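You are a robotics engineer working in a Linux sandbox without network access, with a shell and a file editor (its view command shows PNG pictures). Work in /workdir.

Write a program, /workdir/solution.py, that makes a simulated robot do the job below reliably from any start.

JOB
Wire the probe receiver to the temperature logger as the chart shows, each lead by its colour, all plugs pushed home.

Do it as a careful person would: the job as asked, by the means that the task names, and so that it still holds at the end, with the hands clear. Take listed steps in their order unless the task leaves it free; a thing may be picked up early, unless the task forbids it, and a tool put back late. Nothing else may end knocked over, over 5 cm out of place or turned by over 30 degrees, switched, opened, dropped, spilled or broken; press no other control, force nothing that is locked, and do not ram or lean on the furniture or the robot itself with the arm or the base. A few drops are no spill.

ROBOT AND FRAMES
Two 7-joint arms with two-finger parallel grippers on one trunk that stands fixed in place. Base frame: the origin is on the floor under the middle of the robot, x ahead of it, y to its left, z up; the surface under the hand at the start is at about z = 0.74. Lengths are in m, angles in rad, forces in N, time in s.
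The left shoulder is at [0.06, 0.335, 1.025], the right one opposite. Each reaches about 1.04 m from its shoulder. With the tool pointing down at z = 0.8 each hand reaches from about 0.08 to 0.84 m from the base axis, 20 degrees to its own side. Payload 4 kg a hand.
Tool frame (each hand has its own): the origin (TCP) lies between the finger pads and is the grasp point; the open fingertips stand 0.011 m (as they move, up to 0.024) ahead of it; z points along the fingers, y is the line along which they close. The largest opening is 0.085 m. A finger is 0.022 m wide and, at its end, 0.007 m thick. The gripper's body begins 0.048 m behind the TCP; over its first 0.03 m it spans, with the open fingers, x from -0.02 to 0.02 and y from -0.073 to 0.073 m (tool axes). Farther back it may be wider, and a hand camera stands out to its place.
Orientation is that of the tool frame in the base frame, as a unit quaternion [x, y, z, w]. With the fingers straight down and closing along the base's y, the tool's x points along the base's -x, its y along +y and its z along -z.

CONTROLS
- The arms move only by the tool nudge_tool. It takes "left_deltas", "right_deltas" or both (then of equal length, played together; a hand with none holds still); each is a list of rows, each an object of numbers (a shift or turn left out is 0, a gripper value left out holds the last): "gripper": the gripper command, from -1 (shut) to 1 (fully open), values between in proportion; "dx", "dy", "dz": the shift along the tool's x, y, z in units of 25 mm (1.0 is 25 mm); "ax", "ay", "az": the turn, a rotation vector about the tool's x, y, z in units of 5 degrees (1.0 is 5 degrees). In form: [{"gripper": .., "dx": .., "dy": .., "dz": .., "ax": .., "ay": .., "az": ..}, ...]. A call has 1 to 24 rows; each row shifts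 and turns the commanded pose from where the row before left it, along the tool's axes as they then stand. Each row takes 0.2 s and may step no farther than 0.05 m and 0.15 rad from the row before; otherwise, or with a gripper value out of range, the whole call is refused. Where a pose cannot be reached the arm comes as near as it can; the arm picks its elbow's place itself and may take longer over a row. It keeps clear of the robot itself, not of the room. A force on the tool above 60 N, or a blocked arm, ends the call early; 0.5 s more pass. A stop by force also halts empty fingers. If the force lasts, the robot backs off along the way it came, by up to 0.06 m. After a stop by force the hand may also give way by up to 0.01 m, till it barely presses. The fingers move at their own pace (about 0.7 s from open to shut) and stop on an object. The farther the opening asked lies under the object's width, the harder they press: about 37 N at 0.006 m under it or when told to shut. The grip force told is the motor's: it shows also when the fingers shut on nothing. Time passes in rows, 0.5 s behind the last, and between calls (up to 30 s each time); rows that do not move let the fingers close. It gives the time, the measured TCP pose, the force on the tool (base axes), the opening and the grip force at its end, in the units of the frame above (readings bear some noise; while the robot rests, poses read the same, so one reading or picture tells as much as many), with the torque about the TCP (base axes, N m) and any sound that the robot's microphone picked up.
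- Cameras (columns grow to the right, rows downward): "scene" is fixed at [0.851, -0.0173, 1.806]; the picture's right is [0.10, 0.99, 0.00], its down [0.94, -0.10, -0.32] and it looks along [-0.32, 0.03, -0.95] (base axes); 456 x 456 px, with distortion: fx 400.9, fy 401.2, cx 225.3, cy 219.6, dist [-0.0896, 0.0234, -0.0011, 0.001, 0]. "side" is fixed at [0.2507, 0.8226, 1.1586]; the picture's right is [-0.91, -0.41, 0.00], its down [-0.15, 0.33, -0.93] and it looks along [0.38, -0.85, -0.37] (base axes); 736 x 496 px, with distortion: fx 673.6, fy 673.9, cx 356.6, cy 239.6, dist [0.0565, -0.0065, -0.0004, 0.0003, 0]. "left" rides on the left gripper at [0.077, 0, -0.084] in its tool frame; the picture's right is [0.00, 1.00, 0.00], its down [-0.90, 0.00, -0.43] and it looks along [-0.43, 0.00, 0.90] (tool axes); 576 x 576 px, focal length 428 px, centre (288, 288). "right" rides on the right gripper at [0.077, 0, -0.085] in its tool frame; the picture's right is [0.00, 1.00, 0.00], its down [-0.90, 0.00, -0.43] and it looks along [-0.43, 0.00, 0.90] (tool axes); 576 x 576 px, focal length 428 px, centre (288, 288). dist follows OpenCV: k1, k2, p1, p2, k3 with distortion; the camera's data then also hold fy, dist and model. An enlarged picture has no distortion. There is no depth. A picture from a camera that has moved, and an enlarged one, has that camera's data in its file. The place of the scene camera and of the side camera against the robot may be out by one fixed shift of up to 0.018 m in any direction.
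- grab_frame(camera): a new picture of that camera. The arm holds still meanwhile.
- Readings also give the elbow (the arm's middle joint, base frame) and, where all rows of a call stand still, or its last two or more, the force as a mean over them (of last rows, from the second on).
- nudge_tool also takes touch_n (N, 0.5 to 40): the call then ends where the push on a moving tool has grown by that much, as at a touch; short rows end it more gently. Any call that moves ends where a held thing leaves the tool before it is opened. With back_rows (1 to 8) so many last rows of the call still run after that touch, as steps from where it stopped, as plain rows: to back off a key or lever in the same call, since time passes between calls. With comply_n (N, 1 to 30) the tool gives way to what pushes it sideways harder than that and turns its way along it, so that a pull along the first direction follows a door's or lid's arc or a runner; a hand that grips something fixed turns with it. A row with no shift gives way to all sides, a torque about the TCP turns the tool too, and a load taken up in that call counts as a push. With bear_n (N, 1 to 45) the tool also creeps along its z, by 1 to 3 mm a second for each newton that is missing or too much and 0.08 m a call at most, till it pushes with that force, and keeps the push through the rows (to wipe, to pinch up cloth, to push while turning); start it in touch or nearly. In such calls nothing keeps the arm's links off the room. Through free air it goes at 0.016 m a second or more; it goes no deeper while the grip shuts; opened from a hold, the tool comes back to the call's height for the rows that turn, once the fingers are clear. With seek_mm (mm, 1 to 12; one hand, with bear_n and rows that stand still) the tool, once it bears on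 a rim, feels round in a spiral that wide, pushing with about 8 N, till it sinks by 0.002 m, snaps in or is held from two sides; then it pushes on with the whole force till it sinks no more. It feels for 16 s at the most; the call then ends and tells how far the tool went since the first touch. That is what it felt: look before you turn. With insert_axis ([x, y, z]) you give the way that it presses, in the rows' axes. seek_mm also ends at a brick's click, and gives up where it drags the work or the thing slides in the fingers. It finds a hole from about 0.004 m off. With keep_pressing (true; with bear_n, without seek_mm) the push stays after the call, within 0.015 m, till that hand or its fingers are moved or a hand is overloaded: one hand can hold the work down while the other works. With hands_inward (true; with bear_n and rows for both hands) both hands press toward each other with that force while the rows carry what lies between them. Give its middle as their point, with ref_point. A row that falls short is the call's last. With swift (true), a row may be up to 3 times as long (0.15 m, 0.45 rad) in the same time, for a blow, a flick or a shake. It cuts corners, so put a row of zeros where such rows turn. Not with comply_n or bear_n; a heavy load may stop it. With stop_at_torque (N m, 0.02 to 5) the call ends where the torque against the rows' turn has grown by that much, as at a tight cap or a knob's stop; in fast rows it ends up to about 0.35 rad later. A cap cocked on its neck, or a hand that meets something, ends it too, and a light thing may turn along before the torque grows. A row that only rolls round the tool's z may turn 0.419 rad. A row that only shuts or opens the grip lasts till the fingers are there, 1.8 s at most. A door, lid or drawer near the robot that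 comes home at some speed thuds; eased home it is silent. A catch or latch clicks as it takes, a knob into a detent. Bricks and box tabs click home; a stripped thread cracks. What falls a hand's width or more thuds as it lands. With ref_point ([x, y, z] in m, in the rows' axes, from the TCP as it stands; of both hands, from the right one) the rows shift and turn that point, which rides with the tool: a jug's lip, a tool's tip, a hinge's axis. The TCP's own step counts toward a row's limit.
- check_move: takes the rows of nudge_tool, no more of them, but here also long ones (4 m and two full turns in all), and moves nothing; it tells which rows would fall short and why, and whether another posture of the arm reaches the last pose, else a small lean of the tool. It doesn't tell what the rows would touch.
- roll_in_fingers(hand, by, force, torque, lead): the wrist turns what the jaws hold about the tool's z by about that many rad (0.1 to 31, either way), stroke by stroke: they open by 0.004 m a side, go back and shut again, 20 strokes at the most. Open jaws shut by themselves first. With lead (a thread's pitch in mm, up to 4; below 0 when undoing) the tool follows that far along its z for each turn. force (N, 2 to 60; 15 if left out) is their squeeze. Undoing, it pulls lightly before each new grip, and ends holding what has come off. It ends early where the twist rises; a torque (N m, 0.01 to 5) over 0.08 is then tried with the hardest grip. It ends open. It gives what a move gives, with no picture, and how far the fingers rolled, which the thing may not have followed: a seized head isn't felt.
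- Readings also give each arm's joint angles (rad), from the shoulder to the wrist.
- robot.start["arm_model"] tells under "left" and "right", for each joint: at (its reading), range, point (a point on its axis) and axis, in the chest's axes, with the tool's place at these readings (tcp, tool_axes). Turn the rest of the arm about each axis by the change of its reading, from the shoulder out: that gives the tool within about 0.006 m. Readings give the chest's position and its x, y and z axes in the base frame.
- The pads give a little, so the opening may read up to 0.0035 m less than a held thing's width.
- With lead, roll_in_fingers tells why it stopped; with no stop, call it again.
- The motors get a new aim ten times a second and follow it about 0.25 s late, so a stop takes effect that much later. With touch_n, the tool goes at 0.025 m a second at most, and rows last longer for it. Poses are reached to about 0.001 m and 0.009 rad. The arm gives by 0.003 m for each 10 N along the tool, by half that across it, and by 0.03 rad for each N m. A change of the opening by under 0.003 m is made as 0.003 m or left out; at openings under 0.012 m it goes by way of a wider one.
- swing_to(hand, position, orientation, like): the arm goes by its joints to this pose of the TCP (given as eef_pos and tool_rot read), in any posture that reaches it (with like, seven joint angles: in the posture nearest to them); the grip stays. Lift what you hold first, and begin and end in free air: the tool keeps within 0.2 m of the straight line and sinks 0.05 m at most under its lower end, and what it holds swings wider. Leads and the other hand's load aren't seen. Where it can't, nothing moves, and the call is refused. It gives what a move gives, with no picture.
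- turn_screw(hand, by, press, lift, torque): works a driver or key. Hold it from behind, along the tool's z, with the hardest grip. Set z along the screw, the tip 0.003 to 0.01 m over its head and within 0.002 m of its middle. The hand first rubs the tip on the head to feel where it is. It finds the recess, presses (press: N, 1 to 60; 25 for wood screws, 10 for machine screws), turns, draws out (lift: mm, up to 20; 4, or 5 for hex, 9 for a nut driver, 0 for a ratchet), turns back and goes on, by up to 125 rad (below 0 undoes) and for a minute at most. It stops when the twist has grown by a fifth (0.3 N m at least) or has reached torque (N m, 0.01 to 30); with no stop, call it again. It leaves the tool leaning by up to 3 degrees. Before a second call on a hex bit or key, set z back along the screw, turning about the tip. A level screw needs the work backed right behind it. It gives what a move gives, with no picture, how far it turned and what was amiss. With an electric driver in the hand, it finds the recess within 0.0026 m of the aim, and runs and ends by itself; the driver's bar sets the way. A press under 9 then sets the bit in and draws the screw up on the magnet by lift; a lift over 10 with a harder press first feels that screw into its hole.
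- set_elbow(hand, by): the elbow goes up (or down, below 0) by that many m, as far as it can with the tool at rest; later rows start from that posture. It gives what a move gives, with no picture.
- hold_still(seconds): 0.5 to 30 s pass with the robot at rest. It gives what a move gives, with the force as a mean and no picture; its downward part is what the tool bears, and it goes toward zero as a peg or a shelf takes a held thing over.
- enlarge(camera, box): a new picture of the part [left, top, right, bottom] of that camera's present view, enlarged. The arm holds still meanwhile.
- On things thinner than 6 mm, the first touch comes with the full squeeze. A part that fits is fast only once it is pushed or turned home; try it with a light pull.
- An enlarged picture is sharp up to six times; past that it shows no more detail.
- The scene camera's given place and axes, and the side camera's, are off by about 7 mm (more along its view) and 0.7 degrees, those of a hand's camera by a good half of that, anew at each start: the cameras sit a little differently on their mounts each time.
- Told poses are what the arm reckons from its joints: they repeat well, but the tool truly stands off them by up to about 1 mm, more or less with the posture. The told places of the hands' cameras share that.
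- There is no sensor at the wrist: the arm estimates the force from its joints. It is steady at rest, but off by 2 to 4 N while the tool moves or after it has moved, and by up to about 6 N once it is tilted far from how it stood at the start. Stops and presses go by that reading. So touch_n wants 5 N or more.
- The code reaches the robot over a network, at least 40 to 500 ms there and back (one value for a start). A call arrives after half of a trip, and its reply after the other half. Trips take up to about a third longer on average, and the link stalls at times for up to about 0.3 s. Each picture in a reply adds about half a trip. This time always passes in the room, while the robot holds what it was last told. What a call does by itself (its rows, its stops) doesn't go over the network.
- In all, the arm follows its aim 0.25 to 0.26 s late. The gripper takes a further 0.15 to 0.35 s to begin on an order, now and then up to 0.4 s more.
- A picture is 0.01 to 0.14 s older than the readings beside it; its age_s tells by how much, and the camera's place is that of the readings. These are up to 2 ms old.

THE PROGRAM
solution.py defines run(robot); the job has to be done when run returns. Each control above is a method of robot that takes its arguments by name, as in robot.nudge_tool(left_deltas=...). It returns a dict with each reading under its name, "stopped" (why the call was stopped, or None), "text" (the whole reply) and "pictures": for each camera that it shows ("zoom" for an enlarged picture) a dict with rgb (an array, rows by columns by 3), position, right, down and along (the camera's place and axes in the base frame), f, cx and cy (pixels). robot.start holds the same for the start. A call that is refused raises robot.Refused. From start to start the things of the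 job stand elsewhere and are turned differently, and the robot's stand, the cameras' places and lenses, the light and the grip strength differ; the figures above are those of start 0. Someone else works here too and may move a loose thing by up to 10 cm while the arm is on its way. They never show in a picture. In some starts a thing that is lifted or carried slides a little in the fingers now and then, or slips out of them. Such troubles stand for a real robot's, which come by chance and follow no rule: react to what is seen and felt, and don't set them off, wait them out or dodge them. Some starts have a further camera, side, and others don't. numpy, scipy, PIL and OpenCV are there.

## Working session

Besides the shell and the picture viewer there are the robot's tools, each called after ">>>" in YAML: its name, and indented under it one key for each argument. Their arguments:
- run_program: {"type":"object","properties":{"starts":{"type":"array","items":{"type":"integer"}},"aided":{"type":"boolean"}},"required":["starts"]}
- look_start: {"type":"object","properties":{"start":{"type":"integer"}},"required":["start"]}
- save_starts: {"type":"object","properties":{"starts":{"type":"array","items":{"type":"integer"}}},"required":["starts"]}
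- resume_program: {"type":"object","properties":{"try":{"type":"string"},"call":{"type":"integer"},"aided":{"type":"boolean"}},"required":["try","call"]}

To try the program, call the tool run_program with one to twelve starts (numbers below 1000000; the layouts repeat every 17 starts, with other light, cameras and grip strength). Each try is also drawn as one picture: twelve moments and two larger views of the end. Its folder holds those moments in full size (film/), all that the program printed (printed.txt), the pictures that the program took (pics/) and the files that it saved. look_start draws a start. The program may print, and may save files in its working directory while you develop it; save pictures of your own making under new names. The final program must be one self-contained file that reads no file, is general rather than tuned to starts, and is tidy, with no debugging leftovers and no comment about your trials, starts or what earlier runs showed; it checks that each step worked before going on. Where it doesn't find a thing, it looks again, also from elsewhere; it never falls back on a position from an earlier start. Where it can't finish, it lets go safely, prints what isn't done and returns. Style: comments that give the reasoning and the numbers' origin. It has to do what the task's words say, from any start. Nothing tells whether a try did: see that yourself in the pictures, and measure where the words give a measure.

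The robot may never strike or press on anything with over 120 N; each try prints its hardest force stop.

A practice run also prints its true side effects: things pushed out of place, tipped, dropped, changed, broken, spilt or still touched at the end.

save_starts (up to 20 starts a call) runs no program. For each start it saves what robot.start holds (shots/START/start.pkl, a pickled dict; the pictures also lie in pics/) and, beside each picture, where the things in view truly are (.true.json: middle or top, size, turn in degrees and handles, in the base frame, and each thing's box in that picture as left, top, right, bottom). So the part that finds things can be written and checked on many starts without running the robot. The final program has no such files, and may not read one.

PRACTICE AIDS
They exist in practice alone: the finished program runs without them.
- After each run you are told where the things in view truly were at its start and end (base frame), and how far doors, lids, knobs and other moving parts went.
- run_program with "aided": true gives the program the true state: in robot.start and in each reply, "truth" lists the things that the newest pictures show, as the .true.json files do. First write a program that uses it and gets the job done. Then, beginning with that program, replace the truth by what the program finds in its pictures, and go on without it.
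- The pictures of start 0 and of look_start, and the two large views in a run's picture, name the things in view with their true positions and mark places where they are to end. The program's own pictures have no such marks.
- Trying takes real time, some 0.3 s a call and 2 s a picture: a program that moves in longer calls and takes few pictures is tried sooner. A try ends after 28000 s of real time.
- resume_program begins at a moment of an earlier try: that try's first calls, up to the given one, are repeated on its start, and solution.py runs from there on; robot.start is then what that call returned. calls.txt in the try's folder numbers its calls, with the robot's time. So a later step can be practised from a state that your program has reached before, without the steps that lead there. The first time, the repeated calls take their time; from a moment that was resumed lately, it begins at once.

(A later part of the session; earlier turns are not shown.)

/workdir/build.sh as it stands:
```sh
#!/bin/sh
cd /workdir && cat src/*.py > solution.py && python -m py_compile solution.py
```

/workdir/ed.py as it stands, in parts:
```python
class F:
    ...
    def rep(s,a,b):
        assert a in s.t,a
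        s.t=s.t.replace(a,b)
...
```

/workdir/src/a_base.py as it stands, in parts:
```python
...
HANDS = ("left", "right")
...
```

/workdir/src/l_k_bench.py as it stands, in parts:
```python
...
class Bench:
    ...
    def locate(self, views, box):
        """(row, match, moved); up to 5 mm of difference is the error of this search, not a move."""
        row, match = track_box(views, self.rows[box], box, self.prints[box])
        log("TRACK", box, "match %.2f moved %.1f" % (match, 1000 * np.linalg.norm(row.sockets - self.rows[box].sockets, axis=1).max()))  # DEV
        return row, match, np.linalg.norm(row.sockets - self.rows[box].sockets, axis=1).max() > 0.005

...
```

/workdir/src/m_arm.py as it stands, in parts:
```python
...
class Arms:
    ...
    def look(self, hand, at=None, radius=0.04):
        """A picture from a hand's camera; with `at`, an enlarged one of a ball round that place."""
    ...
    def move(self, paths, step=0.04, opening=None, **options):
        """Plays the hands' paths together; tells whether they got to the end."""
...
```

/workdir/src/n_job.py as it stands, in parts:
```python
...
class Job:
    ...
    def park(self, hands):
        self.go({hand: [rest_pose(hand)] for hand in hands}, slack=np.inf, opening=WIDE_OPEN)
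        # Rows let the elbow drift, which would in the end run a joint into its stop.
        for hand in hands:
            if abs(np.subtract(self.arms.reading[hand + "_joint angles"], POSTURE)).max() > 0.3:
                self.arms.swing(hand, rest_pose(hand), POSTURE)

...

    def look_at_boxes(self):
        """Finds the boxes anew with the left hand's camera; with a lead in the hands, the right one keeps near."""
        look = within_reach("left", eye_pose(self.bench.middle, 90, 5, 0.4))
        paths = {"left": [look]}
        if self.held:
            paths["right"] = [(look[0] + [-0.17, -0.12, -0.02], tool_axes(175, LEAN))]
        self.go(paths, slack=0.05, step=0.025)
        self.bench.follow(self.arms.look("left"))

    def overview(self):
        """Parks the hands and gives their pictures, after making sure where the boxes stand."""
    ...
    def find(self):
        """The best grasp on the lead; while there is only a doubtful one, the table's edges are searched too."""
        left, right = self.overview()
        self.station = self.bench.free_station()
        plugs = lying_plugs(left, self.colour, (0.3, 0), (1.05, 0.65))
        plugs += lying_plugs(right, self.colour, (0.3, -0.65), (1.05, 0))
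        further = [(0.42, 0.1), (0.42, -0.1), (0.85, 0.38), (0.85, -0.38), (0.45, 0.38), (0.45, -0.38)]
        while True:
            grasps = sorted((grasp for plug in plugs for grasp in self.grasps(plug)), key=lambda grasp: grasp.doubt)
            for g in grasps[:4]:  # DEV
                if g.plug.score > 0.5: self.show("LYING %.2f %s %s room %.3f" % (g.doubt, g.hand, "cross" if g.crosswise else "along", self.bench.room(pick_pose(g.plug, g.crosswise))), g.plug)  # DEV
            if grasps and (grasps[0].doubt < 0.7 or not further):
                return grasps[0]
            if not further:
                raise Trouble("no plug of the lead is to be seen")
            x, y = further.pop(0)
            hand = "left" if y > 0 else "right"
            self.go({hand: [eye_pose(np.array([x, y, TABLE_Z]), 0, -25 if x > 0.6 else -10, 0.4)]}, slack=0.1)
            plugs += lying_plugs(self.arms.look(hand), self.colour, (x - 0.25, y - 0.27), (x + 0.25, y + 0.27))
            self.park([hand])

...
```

```bash
cd /workdir && ls runs/041_start27 | grep -v state_ ; ls runs/041_start27/film; grep -E "SEATED|LEAVE|ENTER|=====|TROUBLE|ROWS" runs/041_start27/trace.txt | cut -c1-200; cat src/l_k_bench.py
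```

```text
calls.txt
film
film.png
pics
printed.txt
solution.py
trace.txt
00_0s.png
01_60s.png
02_109s.png
03_185s.png
04_283s.png
05_404s.png
06_562s.png
07_662s.png
08_768s.png
09_913s.png
10_1084s.png
11_1272s.png
ROWS [([0.662757252601408, -0.0471594450830094, 0.7817116641150539], 3.9335575063337442), ([0.5605248244495562, -0.030338655614621107, 0.7818183417296215], 3.202697186211899)] MOUNT [[0.00012944968224
===== green 55.0
ENTER left 138.5 tip [-0.3 -0.3 -9.2] F [-2.4, 2.7, 7.8] grip 32.9  
ENTER right 143.1 tip [ 0.9 -0.3 -8.2] F [-2.9, -3.3, 7.5] grip 32.6  
SEATED left gap -0.4 score 0.98 [ 0.2 -0.7 13.6] True
LEAVE left green 159.3 [0.0256 0.0711 0.0416] [ 0.8 -1.   0.1] None
SEATED right gap 0.0 score 0.97 [ 0.8  0.2 14. ] True
LEAVE right green 179.1 [-0.0703 -0.0039  0.0405] [ 0.4 -2.3 -2.9] None
===== yellow 184.2
ENTER left 274.2 tip [ 0.1  0.  -8.1] F [-1.6, 1.4, 8.1] grip 32.4  
ENTER right 278.7 tip [ 1.   0.1 -9.1] F [-3.6, -2.0, 8.9] grip 31.9  
SEATED left gap -0.2 score 0.96 [-0.2 -0.6 13.8] True
LEAVE left yellow 296.5 [0.0256 0.0712 0.0415] [-0.1 -1.6 -0.7] None
SEATED right gap -0.0 score 0.92 [ 0.6 -0.  14. ] True
LEAVE right yellow 312.2 [-0.0696 -0.0042  0.0409] [ 0.7 -3.1 -2.2] None
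===== white 317.5
ENTER left 410.8 tip [ 0.  -0.1 -8. ] F [-0.8, 0.3, 7.1] grip 32.9  
ENTER right 415.4 tip [ 0.5  1.3 -1.2] F [-2.7, -5.0, 7.8] grip 32.5  
ENTER right 439.4 tip [-2.7 -7.5 -1.8] F [7.2, -3.3, 5.6] grip 32.5  
TROUBLE 443.0 set_in a pin did not find its hole
ENTER left 516.1 tip [-0.2 -0.3 -8.1] F [-2.6, 3.1, 8.4] grip 32.5  
ENTER right 520.7 tip [ 0.5  0.2 -9. ] F [-4.5, -4.7, 9.6] grip 32.4  
SEATED left gap -0.1 score 0.95 [ 0.1 -0.3 13.9] True
LEAVE left white 538.7 [0.0251 0.0722 0.0408] [-1.5 -2.2  0.5] None
SEATED right gap 0.3 score 0.88 [-0.3 -0.  14.3] True
LEAVE right white 556.3 [-0.0702 -0.0043  0.0418] [ 0.6 -2.9 -3.4] None
===== blue 561.5
ENTER left 694.3 tip [ 0.3 -0.3 -8.9] F [-1.9, 0.9, 7.1] grip 32.7  
ENTER right 698.9 tip [  1.   -0.  -12.7] F [-3.0, -4.1, 6.7] grip 32.7  
SEATED left gap -0.5 score 0.98 [ 0.2 -0.5 13.5] True
LEAVE left blue 714.6 [0.0251 0.0714 0.0417] [ 1.8 -1.6  0.5] None
SEATED right gap 0.1 score 0.96 [ 0.6  0.1 14.1] False
LEAVE right blue 735.8 [-0.0695 -0.0034  0.042 ] [-0.6 -1.5 -2.7] None
===== purple 740.6
ENTER left 826.6 tip [-0.1 -0.3 -7.6] F [-0.9, 1.8, 7.1] grip 32.9  
ENTER right 831.3 tip [ 0.5  0.2 -8. ] F [-4.8, -3.1, 9.2] grip 32.9  
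SEATED left gap 0.0 score 0.97 [ 0.4 -0.7 14. ] True
LEAVE left purple 850.9 [0.0263 0.0714 0.0412] [0.3 0.1 0.1] None
SEATED right gap -0.2 score 0.97 [ 0.5 -0.  13.8] True
LEAVE right purple 870.3 [-0.0695 -0.0042  0.0413] [ 0.9 -3.7 -2.2] None
===== orange 875.4
ENTER left 1011.2 tip [-0.2 -0.3 -8.6] F [-3.1, 1.2, 7.9] grip 32.8  
ENTER right 1015.8 tip [2.1 0.4 0.1] F [-3.4, -5.5, 8.5] grip 32.4  
ENTER right 1040.0 tip [-2.7 -0.4 -9.2] F [4.8, -8.4, 7.3] grip 32.6  
SEATED left gap -0.2 score 0.97 [-0.1 -0.8 13.8] True
LEAVE left orange 1057.9 [0.0255 0.0721 0.0396] [ 0.3 -1.6  0.5] None
SEATED right gap -0.8 score 0.95 [-0.9  0.3 13.2] True
LEAVE right orange 1077.7 [-0.0686 -0.0061  0.0408] [-0.5 -2.8 -1.7] None
===== red 1083.6
ENTER left 1176.8 tip [-0.2  0.6 -7.1] F [-2.5, 0.1, 8.4] grip 32.9  
ENTER right 1181.5 tip [ 0.3  0.1 -8.9] F [-3.2, -4.2, 8.5] grip 32.7  
SEATED left gap -0.3 score 0.97 [ 0.1 -0.7 13.7] True
LEAVE left red 1201.0 [0.0243 0.0717 0.0413] [ 0.  -0.8 -0.7] None
SEATED right gap -0.1 score 0.89 [ 0.1 -0.2 13.9] True
LEAVE right red 1220.4 [-0.0697 -0.0045  0.0411] [-0.1 -2.6 -1.4] None


# ---------------------------------------------------------------- the bench

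class Bench:
    """The rows of sockets, the print on the boxes, what the chart asks for, and the leads wired so far."""

    def __init__(self, rows, prints, wiring):
        self.rows, self.prints, self.wiring = rows, prints, wiring
        self.wired = []

    @property
    def middle(self):
        return sum(row.centre for row in self.rows.values()) / 2

    def socket(self, colour, box):
        return self.rows[box].sockets[self.wiring[colour][box]]

    def clearance(self, place):
        return min(row.clearance(place, box) for box, row in self.rows.items())

    def locate(self, views, box):
        """(row, match, moved); up to 5 mm of difference is the error of this search, not a move."""
        row, match = track_box(views, self.rows[box], box, self.prints[box])
        log("TRACK", box, "match %.2f moved %.1f" % (match, 1000 * np.linalg.norm(row.sockets - self.rows[box].sockets, axis=1).max()))  # DEV
        return row, match, np.linalg.norm(row.sockets - self.rows[box].sockets, axis=1).max() > 0.005

    def unmoved(self, views):
        """Even a faint match tells that much, for a chance one would not fall on the very place."""
        return not any(self.locate(views, box)[2] for box in self.rows)

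    def follow(self, view):
        """Takes over the boxes' new places from a view from above; a chance match stays near 0.2."""
        for box in self.rows:
            row, match, moved = self.locate([view], box)
            if moved and match > 0.33:
                self.rows[box] = row

    def free_station(self):
        """Table before the boxes where a lead may hang: near the robot's middle, so that both arms reach it."""
        def cramped(place):
            # A hand beside the hanging plug needs 0.05 m, and the lead swings by a further 0.04 m.
            room = self.clearance(place)
            return 20 * max(0.05 - room, 0) + 1.5 * max(0.09 - room, 0) + abs(place[1] - 0.02) - 0.1 * place[0]

        # Nearer than 0.41 m, the wrist of a leaning hand meets the robot's trunk.
        places = [np.array([x, y, TABLE_Z]) for x in np.arange(0.41, 0.5, 0.01) for y in np.arange(-0.26, 0.31, 0.02)]
        return min(places, key=cramped)

    def room(self, pose):
        """The least gap between the hand and the boxes, the plugs that may stand in them, and the chart."""
        gaps = []
        for point in pose[0] + HULL @ pose[1].T:
            height = point[2] - TABLE_Z
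            for box, row in self.rows.items():
                gaps.append(max(row.clearance(point, box), height - BOX_HEIGHT))
                gaps.append(max(row.nearest(point)[1] - 0.012, height - BOX_HEIGHT - 0.044))
            # The chart is 0.42 m wide, stands 0.125 m behind the receiver's sockets and leans back by 30 degrees.
            x, y, _ = point - self.rows["receiver"].centre
            gaps.append(max(abs(y) - 0.22, 0.87 * (0.125 - x) + 0.5 * height))
        return min(gaps)

    def way_out(self, plug):
        """The level shift across a lead that frees its cord where it may lie caught under the edge of a box.

        Pulled along that edge or upward, the cord would drag the box with it.
        """
        # The cord runs 0.26 m back from the plug and wanders up to 0.05 m aside.
        if min(self.clearance(plug.centre - back * plug.axis) for back in np.arange(0, 0.27, 0.02)) > 0.05:
            return np.zeros(3)
        # A step toward the cord makes it an arc round the catch, so that the cord is not drawn taut.
        across = unit(np.cross(UP, plug.axis))
        return 0.065 * np.sign(across @ (plug.centre - self.middle)) * across + 0.02 * np.cross(UP, across)

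    def berth(self, pose):
        """The level shift, never toward the chart, that takes a pose clear of the wired leads' loops."""
        sockets = [self.socket(colour, box) for colour in self.wired for box in self.rows]
        gaps = [(point - socket) * [1, 1, 0] for point in pose[0] + HULL @ pose[1].T for socket in sockets]
        x, y, _ = gap = min(gaps, key=np.linalg.norm, default=np.ones(3))
        # A cord of 0.26 m between sockets 0.095 m apart can flop 0.11 m aside.
        return unit([min(x, 0), y, 0]) * np.clip(0.11 - np.linalg.norm(gap), 0, 0.08)
```

```bash
cd /workdir && grep -E "TRACK|RING" runs/041_start27/trace.txt | tail -30 | cut -c1-160; tail -30 runs/041_start27/printed.txt; sed -n '/def fit_seated/,/^def /p' src/d_plugs.py; grep -n "HOME_GAP\|CLEARLY_SEEN" src/*.py
```

```text
RING right [('logger', array([0.6, 0.3, 0. ]))]
RING left [('receiver', array([-0.2,  0. ,  0. ]))]
RING left []
RING right [('logger', array([-0.6, -0.3,  0. ]))]
TRACK receiver match 0.45 moved 2.1
TRACK logger match 0.17 moved 2.1
RING right [('logger', array([0.9, 0.1, 0. ]))]
RING left [('receiver', array([-0.1,  0.1,  0. ]))]
RING left []
RING right [('logger', array([-0.4,  0. ,  0. ]))]
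TRACK receiver match 0.44 moved 1.5
TRACK logger match 0.15 moved 167.2
TRACK receiver match 0.72 moved 0.0
TRACK logger match 0.69 moved 0.0
RING right [('logger', array([0.1, 0. , 0. ]))]
RING left [('receiver', array([0.2, 0. , 0. ]))]
RING left [('receiver', array([0.2, 0. , 0. ]))]
RING right [('logger', array([-0.3, -0.2,  0. ]))]
TRACK receiver match 0.45 moved 1.8
TRACK logger match 0.11 moved 157.8
TRACK receiver match 0.64 moved 0.0
TRACK logger match 0.59 moved 1.0
RING right [('logger', array([-1.5, -0.1,  0. ]))]
RING left [('receiver', array([-0.3, -0. ,  0. ]))]
RING left [('receiver', array([ 0.2, -0.1,  0. ]))]
RING right [('logger', array([-1. , -0.1,  0. ]))]
TRACK receiver match 0.44 moved 1.5
TRACK logger match 0.14 moved 142.4
TRACK receiver match 0.56 moved 0.0
TRACK logger match 0.60 moved 2.9
Not done: the purple plug is not seen home in the logger.
def fit_seated(view, socket, colour):
    """A plug that stands in that socket, and the gap under its body; only that and its roll are open."""
    shifts = np.diag(1 / np.array([0.0007, 0.0007, 0.005]))
    turns = np.diag(1 / np.array([0.02, 0.02, 0.4]))
    guesses = [Plug.along(socket + (BODY[2] + gap) * UP, -UP, heading(roll))
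               for gap in (0, 0.004, 0.008, 0.012) for roll in (0, 30, 60)]
    fits = [fit_plug([view], guess, colour, shifts, turns, (2.2,) + FINE, SEATED) for guess in guesses]
    plug = max(fits, key=lambda plug: plug.score)
    return plug, plug.centre[2] - BODY[2] - socket[2]
src/d_plugs.py:34:SEEN, CLEARLY_SEEN = 0.5, 0.65
src/d_plugs.py:35:HOME_GAP = 0.0025  # a plug with less than this under its body is past its snap
src/n_job.py:527:        for allowed in (0.0013, 0.002, HOME_GAP, HOME_GAP):
src/n_job.py:716:                if plug.score > CLEARLY_SEEN and gap < HOME_GAP:
```

View /workdir/runs/041_start27/film.png

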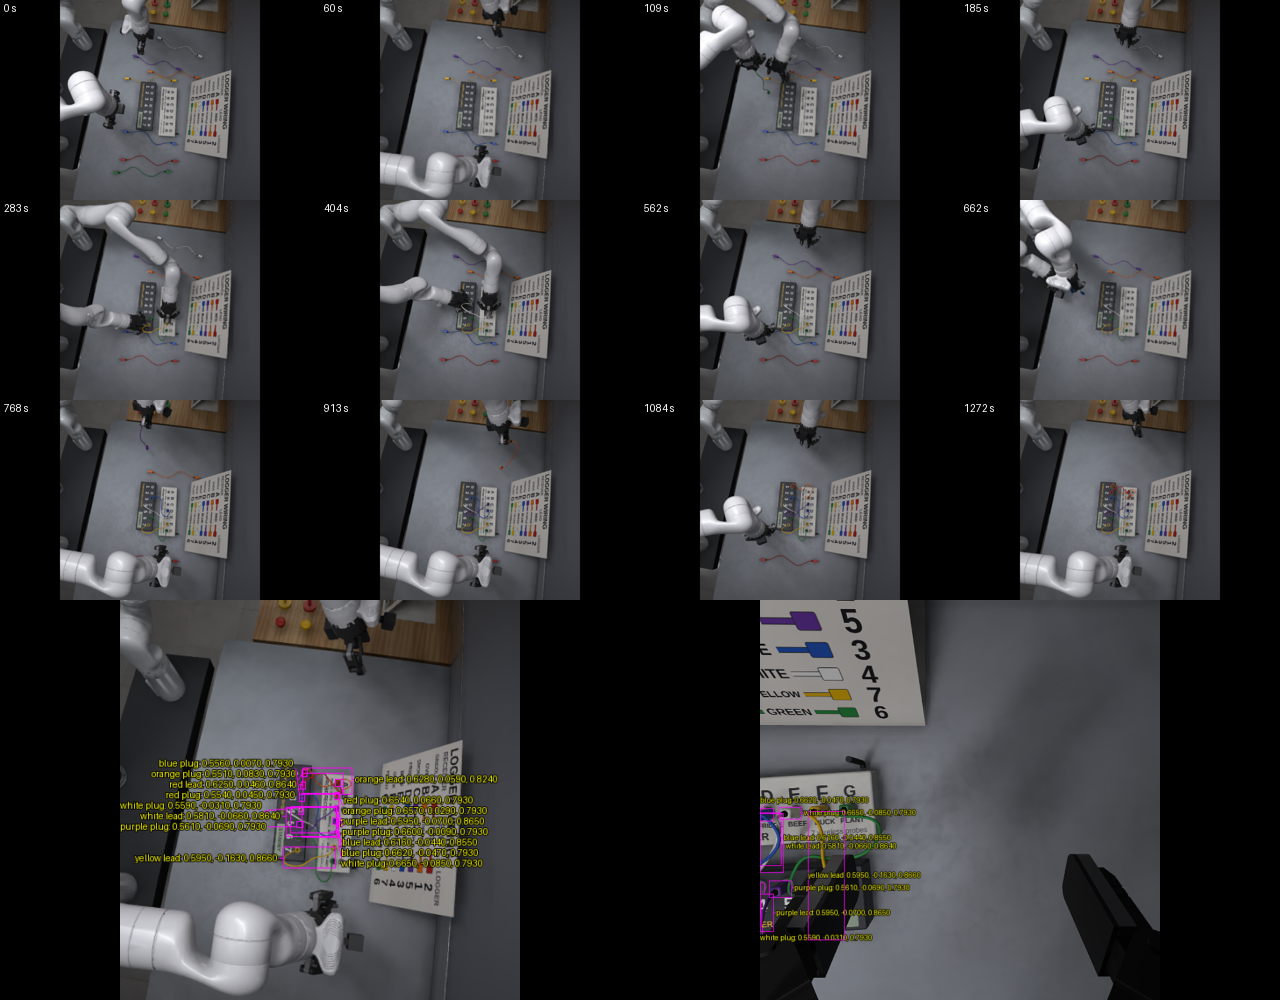

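```bash
cd /workdir && cat src/b_sockets.py
```

```text
# ---------------------------------------------------------------- sockets

# The corners of each box's top, as (ahead, left) from the middle of its row of sockets.
OUTLINE = {"receiver": np.array([[-0.043, -0.143], [0.050, 0.143]]),
           "logger": np.array([[-0.071, -0.143], [0.022, 0.143]])}
PRINT_STEP = 0.0015  # fine enough for the labels' strokes
Ring = namedtuple("Ring", "box view pixel place")


def fit_ring(image, centre, radius, sign):
    """Fits a circle to the rim of a socket's ring; None if too little of it is there."""
    angles = np.linspace(0, 2 * np.pi, 48, endpoint=False)
    spokes = np.column_stack([np.cos(angles), np.sin(angles)])
    radii = radius * np.linspace(0.72, 1.28, 29)
    # The rim is the strongest step along each spoke. Two thirds of the spokes have to agree, so a cord may cross it.
    for _ in range(2):
        profile = sample(image, centre + spokes[:, None] * radii[:, None])
        step = sign * (profile[:, :-2] - profile[:, 2:])
        weight = np.maximum(step - 0.5 * step.max(1, keepdims=True), 0) + 1e-9
        rim = centre + spokes * ((weight @ radii[1:-1]) / weight.sum(1))[:, None]
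        clear = step.max(1) > 0.3 * np.median(step.max(1))
        good = clear
        for limit in (0.15, 0.08, 0.05):
            if good.sum() < 30:
                return None
            a = np.column_stack([2 * rim, np.ones(len(rim))])
            x, y, c = np.linalg.lstsq(a[good], (rim[good] ** 2).sum(1), rcond=None)[0]
            centre, found = np.array([x, y]), np.sqrt(c + x * x + y * y)
            good = clear & (abs(np.linalg.norm(rim - centre, axis=1) - found) < limit * radius)
    return (centre, found) if good.sum() >= 32 and abs(found / radius - 1) < 0.14 else None


def find_rings(view, low, high, z):
    """Free sockets in a rectangle: a grey ring, lighter than the logger and darker than the receiver."""
    plan = Plan(low, high, z, 0.0007)  # what a pixel covers from 0.3 m
    flat, seen = plan.draw(view)
    image = cv2.GaussianBlur(grey(flat), (0, 0), 0.7)
    radius = RING_RADIUS / plan.step
    half = int(1.25 * radius)
    r = np.hypot(*np.mgrid[-half:half + 1, -half:half + 1]) / radius
    inside = cv2.erode(seen.astype(np.uint8), np.ones((2 * half + 1,) * 2, np.uint8))[half:-half, half:-half]
    rings = []
    # The template holds the greys of the hole and the box's top, as shares of the ring's own.
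    for box, sign, around in (("logger", 1, 0.3), ("receiver", -1, 1.9)):
        template = np.where(r < 0.22, 0.3, np.where(r < 1, 1.0, around)).astype(np.float32)
        score = cv2.matchTemplate(image, cv2.GaussianBlur(template, (0, 0), 1.0), cv2.TM_CCOEFF_NORMED)
        for peak in peaks(score * inside, 0.55, int(2 * radius))[:20]:
            ring = fit_ring(image, peak + float(half), radius, sign)
            if ring is None:
                continue
            # Print may be round too, but it lacks the even face that differs from both the top and the hole.
            patch = cv2.getRectSubPix(image, (2 * half + 1,) * 2, tuple(ring[0]))
            face, rim = np.median(patch[(r > 0.45) & (r < 0.8)]), np.median(patch[(r > 1.1) & (r < 1.25)])
            if sign * (face - rim) > 0.15 * max(face, rim) and abs(patch[r < 0.25] / face - 1).max() > 0.07:
                place = plan.place(ring[0])
                rings.append(Ring(box, view, view.project(place), place))
    return rings


class Row:
    """A box's row of sockets, counted from the robot's left; `yaw` points across it, away from the robot."""

    def __init__(self, x, y, z, yaw):
        self.centre, self.yaw = np.array([x, y, z]), yaw
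        self.ahead, self.left = heading(yaw), heading(yaw + 90)
        self.sockets = self.centre + PITCH * ((SOCKETS - 1) / 2 - np.arange(SOCKETS))[:, None] * self.left

    def nearest(self, place):
        """(number, level distance) of the socket nearest to a place."""
        gaps = np.linalg.norm(self.sockets[:, :2] - place[:2], axis=1)
        return int(gaps.argmin()), gaps.min()

    def local(self, place):
        """A place as (ahead, left, up) from the row's middle."""
        return np.array([self.ahead, self.left, UP]) @ (place - self.centre)

    def clearance(self, place, box):
        """How far a place lies outside the box's outline, seen from above."""
        low, high = OUTLINE[box]
        local = self.local(place)[:2]
        return np.linalg.norm(np.maximum(np.maximum(low - local, local - high), 0))


def whole_row(rings):
    """The row through the most rings, with both its ends among them and one socket missing at most; or None."""
    best, most = None, SOCKETS - 2
    for a in rings:
        for b in rings:
            span = a.place - b.place
            if span[1] > 0 and abs(np.linalg.norm(span) - PITCH * (SOCKETS - 1)) < 0.4 * PITCH:
                row = Row(*(a.place + b.place) / 2, azimuth(span) - 90)
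                count = len({k for k, gap in (row.nearest(ring.place) for ring in rings) if gap < 0.008})
                if count > most:
                    best, most = row, count
    return best


def adjust(rings, rows, cameras):
    """Fits the rows and the cameras' mounting errors to all sightings of the rings; gives the new rows."""
    rings = [(ring, *rows[ring.box].nearest(ring.place)) for ring in rings]
    rings = [(ring, k) for ring, k, gap in rings if gap < 0.4 * PITCH]
    views = {ring.view for ring, _ in rings}
    count = 6 * len(cameras)

    def apply(x):
        for camera, mount in zip(cameras, x[:count].reshape(-1, 6)):
            camera.mount = mount.copy()
        for view in views:
            view.correct()
        return {box: Row(*values) for box, values in zip(rows, x[count:].reshape(-1, 4))}

    def misses(x):
        fitted = apply(x)
        pixels = [ring.view.project(fitted[ring.box].sockets[k]) - ring.pixel for ring, k in rings]
        # A ring is placed to half a pixel; a mount is off by about 4 mm and 0.4 degrees.
        return np.r_[np.ravel(pixels) / 0.5, x[:count] / np.tile([0.004] * 3 + [0.007] * 3, len(cameras))]

    first = np.concatenate([camera.mount for camera in cameras] + [[*r.centre, r.yaw] for r in rows.values()])
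    return apply(least_squares(misses, first, loss="soft_l1", x_scale="jac").x)


def sightings_agree(rings, rows):
    """Whether no view saw a whole row elsewhere; the arm's own error makes for up to 2 mm, and twice that passes."""
    for box, row in rows.items():
        for view in {ring.view for ring in rings}:
            gaps = [row.nearest(view.at_height(ring.pixel, row.centre[2]))[1]
                    for ring in rings if ring.box == box and ring.view is view]
            if len(gaps) > 4 and np.percentile(gaps, 30) > 0.004:
                return False
    return True


def top_print(view, row, box, margin=0.0):
    """The print on a box's top and a margin round it, freed of the lighting; 0 where the view does not reach."""
    low, high = OUTLINE[box] + [[-margin], [margin]]
    corner = row.centre + high[0] * row.ahead + high[1] * row.left
    size = tuple(int(round(length / PRINT_STEP)) for length in (high - low)[::-1])
    flat, seen = view.flatten(corner, -PRINT_STEP * row.left, -PRINT_STEP * row.ahead, size, view.smoothed(0.7)[0])
    # In the logarithm a shadow is an offset, which the blur takes out; clipping keeps cords from outweighing print.
    image = np.log(grey(flat) + 10)
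    detail = np.clip(image - cv2.GaussianBlur(image, (0, 0), 3), -0.2, 0.2)
    return detail * cv2.erode(seen.astype(np.uint8), np.ones((9, 9), np.uint8))


def track_box(views, row, box, known_print):
    """Where a box now stands, by its print, which still tells when plugs fill the sockets: (row, match)."""
    # First over the 0.1 m by which someone may have moved it, then finely.
    for margin, turns in ((0.135, np.arange(-45, 46, 3)), (0.009, np.arange(-2, 2.1, 0.5))):
        fits = []
        for turned in (Row(*row.centre, row.yaw + change) for change in turns):
            image = sum(top_print(view, turned, box, margin) for view in views)
            _, match, _, pixel = cv2.minMaxLoc(cv2.matchTemplate(image + 1e-3, known_print, cv2.TM_CCORR_NORMED))
            left, ahead = margin - PRINT_STEP * np.array(pixel)
            fits.append((Row(*turned.centre + ahead * turned.ahead + left * turned.left, turned.yaw), match))
        row, match = max(fits, key=lambda fit: fit[1])
    return row, match
```

```bash
cd /workdir && for d in runs/041_*; do echo "$d: $(grep TRACK $d/trace.txt | tail -2 | tr '\n' ' ') | max gap: $(grep FINAL $d/trace.txt | awk '$7>0.65{print $5}' | sort -g | sed -n '1p;$p' | tr '\n' ' ') n=$(grep -c FINAL $d/trace.txt) | LEAVE held: $(grep LEAVE $d/trace.txt | grep -vc None)"; done; cat dev.py | head -60; cat res.py
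```

```text
runs/041_start17: TRACK receiver match 0.57 moved 1.5 TRACK logger match 0.62 moved 1.5  | max gap: -2.2 0.8  n=15 | LEAVE held: 0
runs/041_start18: TRACK receiver match 0.46 moved 1.5 TRACK logger match 0.14 moved 1.0  | max gap: -2.8 0.4  n=15 | LEAVE held: 0
runs/041_start19: TRACK receiver match 0.57 moved 0.0 TRACK logger match 0.57 moved 1.5  | max gap: -1.6 0.6  n=15 | LEAVE held: 0
runs/041_start21: TRACK receiver match 0.51 moved 1.5 TRACK logger match 0.38 moved 0.0  | max gap: -0.6 1.1  n=14 | LEAVE held: 0
runs/041_start22: TRACK receiver match 0.50 moved 1.5 TRACK logger match 0.19 moved 0.0  | max gap: -1.7 0.2  n=14 | LEAVE held: 0
runs/041_start23: TRACK receiver match 0.56 moved 2.5 TRACK logger match 0.62 moved 2.9  | max gap: -2.5 -1.3  n=14 | LEAVE held: 0
runs/041_start24: TRACK receiver match 0.35 moved 2.9 TRACK logger match 0.19 moved 2.5  | max gap: -1.7 1.0  n=15 | LEAVE held: 0
runs/041_start25: TRACK receiver match 0.44 moved 1.5 TRACK logger match 0.22 moved 2.1  | max gap: -1.6 0.6  n=17 | LEAVE held: 0
runs/041_start26: TRACK receiver match 0.45 moved 3.5 TRACK logger match 0.28 moved 3.8  | max gap: -3.2 0.9  n=15 | LEAVE held: 0
runs/041_start27: TRACK receiver match 0.56 moved 0.0 TRACK logger match 0.60 moved 2.9  | max gap: -0.8 3.5  n=21 | LEAVE held: 0
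runs/041_start49: TRACK receiver match 0.50 moved 1.5 TRACK logger match 0.24 moved 1.5  | max gap: -1.7 1.5  n=14 | LEAVE held: 0
runs/041_start66: TRACK receiver match 0.49 moved 2.9 TRACK logger match 0.24 moved 1.5  | max gap: -2.7 0.8  n=14 | LEAVE held: 0
import json,cv2,numpy as np,pickle,glob
def load(path):
    d=json.load(open(path.replace('.png','.json')))
    d={k:(np.array(v,float) if isinstance(v,list) else v) for k,v in d.items()}
    d['rgb']=cv2.imread(path)[:,:,::-1].copy()
    return d
def ray(p,u,v):
    d=p['right']*(u-p['cx'])/p['f']+p['down']*(v-p['cy'])/p['f']+p['along']
    return d/np.linalg.norm(d)
def tri(obs):
    A=np.zeros((3,3));b=np.zeros(3)
    for p,u,v in obs:
        d=ray(p,u,v);M=np.eye(3)-np.outer(d,d);A+=M;b+=M@p['position']
    return np.linalg.solve(A,b)
def onz(p,u,v,z):
    d=ray(p,u,v);return p['position']+d*(z-p['position'][2])/d[2]
def sheet(files,out='v/a.png',n=3,size=600):
    ims=[]
    for f in files:
        im=cv2.imread(f) if isinstance(f,str) else f
        h,w=im.shape[:2];s=size/max(h,w)
        im=cv2.resize(im,None,fx=s,fy=s,interpolation=cv2.INTER_AREA if s<1 else cv2.INTER_CUBIC)
        c=np.zeros((size,size,3),np.uint8);c[:im.shape[0],:im.shape[1]]=im[:size,:size]
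        if isinstance(f,str): cv2.putText(c,f.split('/')[-1][:-4],(5,18),0,0.55,(0,255,255),1,cv2.LINE_AA)
        ims.append(c)
    while len(ims)%n: ims.append(ims[0]*0)
    cv2.imwrite(out,np.vstack([np.hstack(ims[i:i+n]) for i in range(0,len(ims),n)]))
def srcs(*names):
    import os
    return ''.join(open('src/'+f).read() for f in sorted(os.listdir('src')) if f[0] in names)
def overlay(view,plug,outline,half=0.04,size=400):
    c=view.project(plug.centre);r=half*view.K[0,0]/np.linalg.norm(plug.centre-view.position);s=size/2/r
    M=np.array([[s,0,size/2-s*c[0]],[0,s,size/2-s*c[1]]])
    im=cv2.warpAffine(np.ascontiguousarray(view.rgb[:,:,::-1]),M,(size,size),flags=cv2.INTER_CUBIC).clip(0,255)
    im=(255*(im/255)**0.7).astype(np.uint8)
    P,N,part=outline(plug.axes.T@(view.position-plug.centre))
    for p,k in zip(view.project(plug.centre+P@plug.axes.T),part):
        q=M@np.r_[p,1];cv2.circle(im,tuple((q*16).astype(int)),20,dict(side=(0,255,0),end=(255,255,0),tip=(0,0,255),boot=(0,255,255),pin=(255,0,255))[k],-1,cv2.LINE_AA,4)
    cv2.putText(im,'%.2f'%plug.score,(4,16),0,0.5,(0,255,255),1,cv2.LINE_AA)
    return im
def cams(run,Camera):
    import re
    t=open(f'runs/{run}/trace.txt').read();m=eval(re.search(r'MOUNT (.*)',t).group(1));C={}
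    for h,x in zip(('left','right'),m):
        C[h]=Camera(load(f'runs/{run}/pics/000_{h}.png'));C[h].mount=np.array(x)
    return C
def pics(run,t0,t1,filt=None):
    import os
    calls=[l.split() for l in open(f'runs/{run}/calls.txt')]
    times=[float(c[1]) for c in calls if c[3] in('grab_frame','enlarge')]
    fs=[f for f in sorted(glob.glob(f'runs/{run}/pics/*.png'),key=lambda f:int(os.path.basename(f).split('_')[0])) if not os.path.basename(f).startswith('000')]
    fs=fs[len(fs)-len(times):]
    return [f for f,t in zip(fs,times) if t0<=t<=t1 and (not filt or any(k in f for k in filt))]
# usage: res.py RUN CLOCK -> builds solution.py with that state, prints the call number
import sys,os
run,clock=sys.argv[1],float(sys.argv[2])
os.system('./build.sh')
b=open(f'runs/{run}/state_{clock:.1f}.pkl','rb').read()
open('solution.py','a').write(f'\nRESUME = {b!r}\n')
L=[l.split() for l in open(f'runs/{run}/calls.txt')]
print([(l[0],l[1],l[3]) for l in L if abs(float(l[1])-clock)<0.3])
```

```bash
cd /workdir && cat ed.py && python - <<'P'
from ed import F
with F('l_k_bench.py') as f:
    f.rep('''        """(row, match, moved); up to 5 mm of difference is the error of this search, not a move."""
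''','''        """(row, match, how far its sockets have moved at most)."""
''')
    f.rep('''.sockets, axis=1).max() > 0.005
''','''.sockets, axis=1).max()
''')
    f.rep('''        return not any(self.locate(views, box)[2] for box in self.rows)

    def follow(self, view):
        """Takes over the boxes' new places from a view from above; a chance match stays near 0.2."""
''','''        return all(self.locate(views, box)[2] < SHIFT for box in self.rows)

    def follow(self, view, least):
        """Takes over moves from that `least` on, as a view from above shows them; a chance match stays near 0.2."""
''')
    f.rep("if moved and match > 0.33:","if moved >= least and match > 0.33:")
    f.rep('''class Bench:
''','''SHIFT = 0.005  # a box seen from afar may seem to have moved by less than this when it has not


class Bench:
''')
with F('n_job.py') as f:
    f.rep("def look_at_boxes(self):","def look_at_boxes(self, least=SHIFT):")
    f.rep('self.bench.follow(self.arms.look("left"))','self.bench.follow(self.arms.look("left"), least)')
    f.rep('''        self.overview()
        middle = self.bench.middle
''','''        # Seen at a slant, a box that has crept by 3 mm would make its plugs seem to stand as much proud.
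        self.park(HANDS)
        self.look_at_boxes(least=0)
        self.park(["left"])
        middle = self.bench.middle
''')
P
grep -n "count" src/e_chart.py; ls runs/041_start27 | grep state_ | sort -t_ -k2 -g | tail -2
```

```text
class F:
    def __init__(s,name): s.p='src/'+name; s.t=open(s.p).read()
    def sub(s,a,b,new):
        i=s.t.index(a);j=s.t.index(b,i);s.t=s.t[:i]+new+s.t[j:]
    def rep(s,a,b):
        assert a in s.t,a
        s.t=s.t.replace(a,b)
    def __enter__(s): return s
    def __exit__(s,e,*a):
        if e is None: open(s.p,'w').write(s.t)
12:    count, _, stats, centres = cv2.connectedComponentsWithStats((darkness > 0.5).astype(np.uint8))
state_1156.1.pkl
state_1225.5.pkl
```

```bash
cd /workdir && cat src/a_base.py src/e_chart.py
```

```text
"""Wires the probe receiver to the temperature logger as the chart behind them shows.

The hands' cameras first measure both rows of sockets and read the chart. Then, lead by lead: one hand picks up a
plug and lets the lead hang, the other takes the free plug, both pins are set into their sockets, and the plugs are
pushed home and looked at. Every step is checked by sight or touch, and one that fails is undone and tried again.

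Lengths are in metres and in the base frame, headings in degrees. A pose is (position, axes as columns).
"""
from collections import namedtuple
from itertools import product

import cv2
import numpy as np
from scipy.linalg import block_diag
from scipy.optimize import least_squares, linear_sum_assignment
from scipy.spatial.transform import Rotation

UP = np.array([0.0, 0.0, 1.0])
HANDS = ("left", "right")
OTHER = {"left": "right", "right": "left"}
SIDE = {"left": 1.0, "right": -1.0}

# From the robot's description.
TABLE_Z = 0.74
WIDE_OPEN = 0.085
CAMERA_AT = np.array([0.077, 0.0, -0.084])  # a hand's camera, in the tool's frame
CAMERA_AXES = np.array([[0, 1, 0], [-0.903, 0, -0.43], [-0.43, 0, 0.903]]).T
FOCAL, PICTURE = 428, 576  # its focal length and its picture's side, in pixels

# The boxes' measured build. Their places, and which socket is which, are found anew each time.
BOX_HEIGHT = 0.041
SOCKETS, PITCH, RING_RADIUS = 7, 0.038, 0.009
FAULTS = ["lift", "lane1 left", "moved", "front right", "station", "lane2 right", "rows", "holder", "lane2 left", "lane1 right", "front left", "lane0 right"][:0]  # DEV
np.set_printoptions(precision=4, suppress=True, linewidth=220)  # DEV


def log(*a):  # DEV
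    print(*a, file=open("trace.txt", "a"))  # DEV


# ---------------------------------------------------------------- geometry and pictures

def unit(v):
    v = np.asarray(v, float)
    return v / np.linalg.norm(v)


def heading(degrees):
    a = np.radians(degrees)
    return np.array([np.cos(a), np.sin(a), 0.0])


def azimuth(v):
    return float(np.degrees(np.arctan2(v[1], v[0])))


def wrap(degrees, about=0.0):
    return (degrees - about + 180.0) % 360.0 - 180.0 + about


def turn(rotvec):
    return Rotation.from_rotvec(rotvec).as_matrix()


def rotvec(matrix):
    return Rotation.from_matrix(matrix).as_rotvec()


def tool_axes(yaw, lean=0.0):
    """Fingers down with the camera toward `yaw`; `lean` lays the wrist over to that side."""
    side, a = heading(yaw), np.radians(lean)
    z = -UP * np.cos(a) - side * np.sin(a)
    x = side * np.cos(a) - UP * np.sin(a)
    return np.column_stack([x, np.cross(z, x), z])


class Camera:
    """What is learnt about a hand's camera: its colour gain and its mounting error (shift, then turn)."""

    def __init__(self, picture):
        # The upper half of a hand's first picture is mostly grey table, which is scaled to 110.
        self.gain = 110 / np.maximum(np.median(picture["rgb"][:300].reshape(-1, 3), 0), 1)
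        self.mount = np.zeros(6)


class View:
    """A picture, freed of its camera's colour cast, with the pinhole model that goes with it."""

    def __init__(self, picture, camera):
        self.camera = camera
        self.rgb = (picture["rgb"] * camera.gain).astype(np.float32)
        self.size = np.array(self.rgb.shape[1::-1])
        # The told centre counts from the picture's corner, OpenCV from the first pixel's middle.
        f, cx, cy = picture["f"], picture["cx"] - 0.5, picture["cy"] - 0.5
        self.K = np.array([[f, 0, cx], [0, f, cy], [0, 0, 1]])
        # The told axes are rounded; the nearest true rotation stands in for them.
        u, _, vt = np.linalg.svd(np.column_stack([picture[k] for k in ("right", "down", "along")]))
        self.told = np.asarray(picture["position"], float), u @ vt
        self.blurred = {}
        self.correct()

    def correct(self):
        """Applies the camera's mounting error, as it is known by now."""
        position, axes = self.told
        self.position = position + axes @ self.camera.mount[:3]
        self.axes = axes @ turn(self.camera.mount[3:])

    def smoothed(self, step):
        """The picture smoothed for sampling every `step` pixels, and the step in colour that its grain still makes."""
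        level = max(0, int(round(2 * np.log2(2 * step))))
        if level not in self.blurred:
            image = cv2.GaussianBlur(self.rgb, (0, 0), 0.5 * 2 ** (level / 2))
            coarse = image[::2 + level, ::2 + level]
            # Second differences leave smooth shading out; they are root three times as noisy as first ones.
            # Their 30th percentile is free of edges, and is 0.77 of the mean size of noise in three colours.
            rough = np.linalg.norm(np.diff(coarse, 2, axis=1), axis=-1)
            self.blurred[level] = image, np.percentile(rough, 30) / 0.77 / np.sqrt(3)
        return self.blurred[level]

    def project(self, points):
        c = (np.asarray(points) - self.position) @ self.axes @ self.K.T
        return c[..., :2] / np.maximum(c[..., 2:], 1e-3)

    def ray(self, pixels):
        pixels = np.asarray(pixels, float)
        d = np.concatenate([pixels, np.ones(pixels.shape[:-1] + (1,))], -1)
        d = d @ np.linalg.inv(self.K).T @ self.axes.T
        return d / np.linalg.norm(d, axis=-1, keepdims=True)

    def at_height(self, pixels, z):
        d = self.ray(pixels)
        return self.position + d * (z - self.position[2]) / d[..., 2:]

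    def flatten(self, origin, across, down, size, image=None):
        """Redraws the plane whose pixel (column, row) lies at origin + column*across + row*down: (image, in view)."""
        H = self.K @ self.axes.T @ np.column_stack([across, down, origin - self.position])
        flags = cv2.INTER_LINEAR | cv2.WARP_INVERSE_MAP
        flat = cv2.warpPerspective(self.rgb if image is None else image, H, size, flags=flags)
        seen = cv2.warpPerspective(np.full(self.rgb.shape[:2], 255, np.uint8), H, size, flags=flags) == 255
        columns, rows = np.arange(size[0]), np.arange(size[1])[:, None]
        return flat, seen & (H[2, 0] * columns + H[2, 1] * rows + H[2, 2] > 0)


class Plan:
    """A level rectangle seen from above, upright for the robot: x runs up, y to the left."""

    def __init__(self, low, high, z, step):
        self.origin = np.array([high[0], high[1], z])
        self.across, self.down = np.array([0, -step, 0.0]), np.array([-step, 0, 0.0])
        self.size = int((high[1] - low[1]) / step) + 1, int((high[0] - low[0]) / step) + 1
        self.step = step

    def draw(self, view, image=None):
        return view.flatten(self.origin, self.across, self.down, self.size, image)

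    def place(self, pixels):
        pixels = np.asarray(pixels, float)
        return self.origin + pixels[..., :1] * self.across + pixels[..., 1:] * self.down


def sample(image, pixels):
    """Bilinear samples of an image at an array of (column, row)."""
    flat = np.asarray(pixels, np.float32).reshape(-1, 2)
    count = len(flat)
    # remap takes no side longer than 32767, so the list is folded.
    flat = np.concatenate([flat, np.zeros((-count % 1024, 2), np.float32)]).reshape(-1, 1024, 2)
    got = cv2.remap(image, flat, None, cv2.INTER_LINEAR, borderMode=cv2.BORDER_REPLICATE)
    return got.reshape((-1,) + image.shape[2:])[:count].reshape(np.shape(pixels)[:-1] + image.shape[2:])


def grey(rgb):
    return rgb.astype(np.float32).mean(-1)


def peaks(score, least, spacing):
    """(column, row) of the local maxima of a score map, the best first."""
    top = cv2.dilate(score, np.ones((spacing, spacing), np.uint8))
    rows, columns = np.nonzero((score >= top) & (score > least))
    return np.column_stack([columns, rows])[np.argsort(-score[rows, columns])]


# ---------------------------------------------------------------- the chart

def glyph(cell):
    """The dark mark in the middle of a cell, stretched to a standard size and normalised; None if there is none."""
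    # A mark covers between 3 and 20 percent of its cell, and is a quarter darker than the rest at least.
    paper, ink = np.percentile(cell, [80, 3])
    if ink > 0.75 * paper:
        return None
    darkness = np.clip((paper - cell) / (paper - ink), 0, 1).astype(np.float32)
    count, _, stats, centres = cv2.connectedComponentsWithStats((darkness > 0.5).astype(np.uint8))
    off_centre = np.linalg.norm(centres / cell.shape[::-1] - 0.5, axis=1)
    left, top, width, height, _ = stats[1 + np.argmax((stats[:, 4] * np.exp(-(off_centre / 0.25) ** 2))[1:])]
    mark = cv2.resize(darkness[top:top + height, left:left + width], (16, 20), interpolation=cv2.INTER_AREA)
    mark = cv2.GaussianBlur(mark, (0, 0), 0.8)
    return (mark - mark.mean()).ravel() / (np.linalg.norm(mark - mark.mean()) + 1e-6)


def socket_labels(view, row, box):
    """The mark beside each socket: dark letters behind the receiver's, light digits before the logger's."""
    # A cell of 0.032 by 0.028 m holds a mark and nothing of its neighbours or the ring.
    step, marks = 0.0005, []
    for socket in row.sockets:
        corner = socket + (0.038 if box == "receiver" else -0.010) * row.ahead + 0.016 * row.left
        cell = grey(view.flatten(corner, -step * row.left, -step * row.ahead, (64, 56))[0])
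        marks.append(glyph(cell if box == "receiver" else cell.max() + cell.min() - cell))
    return marks


def chart_icons(image):
    """{colour: (left icon, right icon)}: the pairs of coloured plugs that stand in two columns on paper."""
    # At 1 mm a pixel an icon is over 11 wide, which no cord is, and its partner stands 100 to 220 to its right.
    pairs = []
    for colour in HUES:
        blobs = cv2.morphologyEx((likeness(image, colour) > 0.5).astype(np.uint8), cv2.MORPH_OPEN, np.ones((11, 11)))
        _, _, stats, centres = cv2.connectedComponentsWithStats(blobs)
        centres = [c for c, s in zip(centres[1:], stats[1:]) if s[4] < 1200]
        pairs += [(colour, np.array([a, b])) for a in centres for b in centres
                  if 100 < b[0] - a[0] < 220 and abs(b[1] - a[1]) < 0.25 * (b[0] - a[0])]
    groups = [{colour: other for colour, other in pairs if abs(other - pair)[:, 0].max() < 25} for _, pair in pairs]
    return max(groups, key=len, default={})


def chart_lines(view, receiver):
    """[(colour, letter, digit)] for the chart's lines. The white line is any line without a coloured icon."""
    # Near enough to size the icons: the chart leans back by 30 degrees, 0.15 m behind the receiver's sockets.
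    rise = np.array([np.sin(np.pi / 6), 0, np.cos(np.pi / 6)])
    corner = np.array([receiver.centre[0] + 0.15, receiver.centre[1] + 0.35, TABLE_Z]) + 0.4 * rise
    image = view.flatten(corner, np.array([0, -0.001, 0]), -0.001 * rise, (700, 460))[0]
    icons = chart_icons(image)
    if len(icons) < len(HUES):
        return []
    heights = np.array([pair[:, 1].mean() for pair in icons.values()])
    gaps = np.diff(np.sort(heights))
    lines = np.r_[0, np.cumsum(np.rint(gaps / np.median(gaps)))][heights.argsort().argsort()].astype(int)
    # Redrawn with lines 60 px apart and the icons at 200 and 500, the letters stand at 128 and the digits at 578.
    grid = np.array([[(200, 120 + 60 * k), (500, 120 + 60 * k)] for k in lines], float)
    warp = cv2.findHomography(np.reshape(list(icons.values()), (-1, 2)), grid.reshape(-1, 2))[0]
    page = cv2.warpPerspective(grey(image), warp, (700, 240 + 60 * lines.max()))
    names = dict(zip(lines, icons))
    blank = [k for k in range(lines.max()) if k not in names] or [-1, lines.max() + 1]
    return [(names.get(k, "white"), *(glyph(page[88 + 60 * k:152 + 60 * k, x - 32:x + 32]) for x in (128, 578)))
            for k in [*names, *blank]]


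def read_chart(lines, labels):
    """{colour: {box: socket}} by matching the chart's marks with the boxes' labels; None if it is not clear."""
    colours = sorted({line[0] for line in lines})
    if len(colours) != SOCKETS:
        return None
    wiring = {colour: {} for colour in colours}
    for column, box in enumerate(("receiver", "logger"), 1):
        match = np.zeros((SOCKETS, SOCKETS))
        for line in lines:
            for marks in labels[box]:
                found = [0 if mark is None or line[column] is None else mark @ line[column] for mark in marks]
                k = colours.index(line[0])
                match[k] = np.maximum(match[k], found)
        # One hidden mark does no harm: it gets the socket that is left over.
        _, sockets = linear_sum_assignment(-match)
        clear = (match.argmax(1) == sockets) & (match.max(1) > 0.75)
        if clear.sum() < SOCKETS - 1:
            return None
        for colour, socket in zip(colours, sockets):
            wiring[colour][box] = int(socket)
    return wiring
```

```bash
cd /workdir && sed -i 's/    count, _, stats, centres = cv2.connectedComponentsWithStats((darkness/    _, _, stats, centres = cv2.connectedComponentsWithStats((darkness/' src/e_chart.py && python res.py 041_start27 1225.5
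```

```text
[('574', '1225.5', 'nudge_tool')]
```

>>> resume_program:
  try: "041_start27"
  call: 574

```text
start 27: the program ran to its end; ended at 1261 s after 12 calls; force stops 0; side effects: none; picture: runs/042_start27/film.png
truly, at the start (base frame, m): red lead middle [0.596, -0.342, 0.742]; red plug middle [0.746, -0.324, 0.747], turned -83.0 degrees; red plug middle [0.445, -0.36, 0.747], turned -83.0 degrees; orange lead middle [0.673, 0.194, 0.742]; orange plug middle [0.824, 0.194, 0.747], turned -89.0 degrees; orange plug middle [0.521, 0.191, 0.747], turned -88.0 degrees; purple lead middle [0.557, 0.261, 0.742]; purple plug middle [0.707, 0.235, 0.747], turned -100.0 degrees; purple plug middle [0.408, 0.286, 0.747], turned -100.0 degrees; blue lead middle [0.578, -0.213, 0.742]; blue plug middle [0.728, -0.228, 0.747], turned -96.0 degrees; blue plug middle [0.427, -0.198, 0.747], turned -96.0 degrees; white lead middle [0.688, 0.392, 0.742]; white plug middle [0.832, 0.344, 0.747], turned -109.0 degrees; white plug middle [0.545, 0.44, 0.747], turned -109.0 degrees; yellow lead middle [0.532, 0.141, 0.743]
truly, at the end (base frame, m): red lead middle [0.625, 0.046, 0.864]; red plug middle [0.554, 0.045, 0.793], turned 93.0 degrees; red plug middle [0.654, 0.066, 0.793], turned 93.0 degrees; orange lead middle [0.628, 0.059, 0.824]; orange plug middle [0.551, 0.083, 0.793], turned -176.0 degrees; orange plug middle [0.657, 0.029, 0.793], turned 3.0 degrees; purple lead middle [0.595, -0.07, 0.865]; purple plug middle [0.66, -0.009, 0.793], turned 3.0 degrees; purple plug middle [0.561, -0.069, 0.793], turned -176.0 degrees; blue lead middle [0.616, -0.044, 0.855]; blue plug middle [0.662, -0.047, 0.793], turned 2.0 degrees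; blue plug middle [0.556, 0.007, 0.793], turned -88.0 degrees; white lead middle [0.581, -0.066, 0.864]; white plug middle [0.665, -0.085, 0.793], turned 0.0 degrees; white plug middle [0.559, -0.031, 0.793], turned 180.0 degrees; yellow lead middle [0.595, -0.163, 0.866]
All leads are wired as the chart shows.
```

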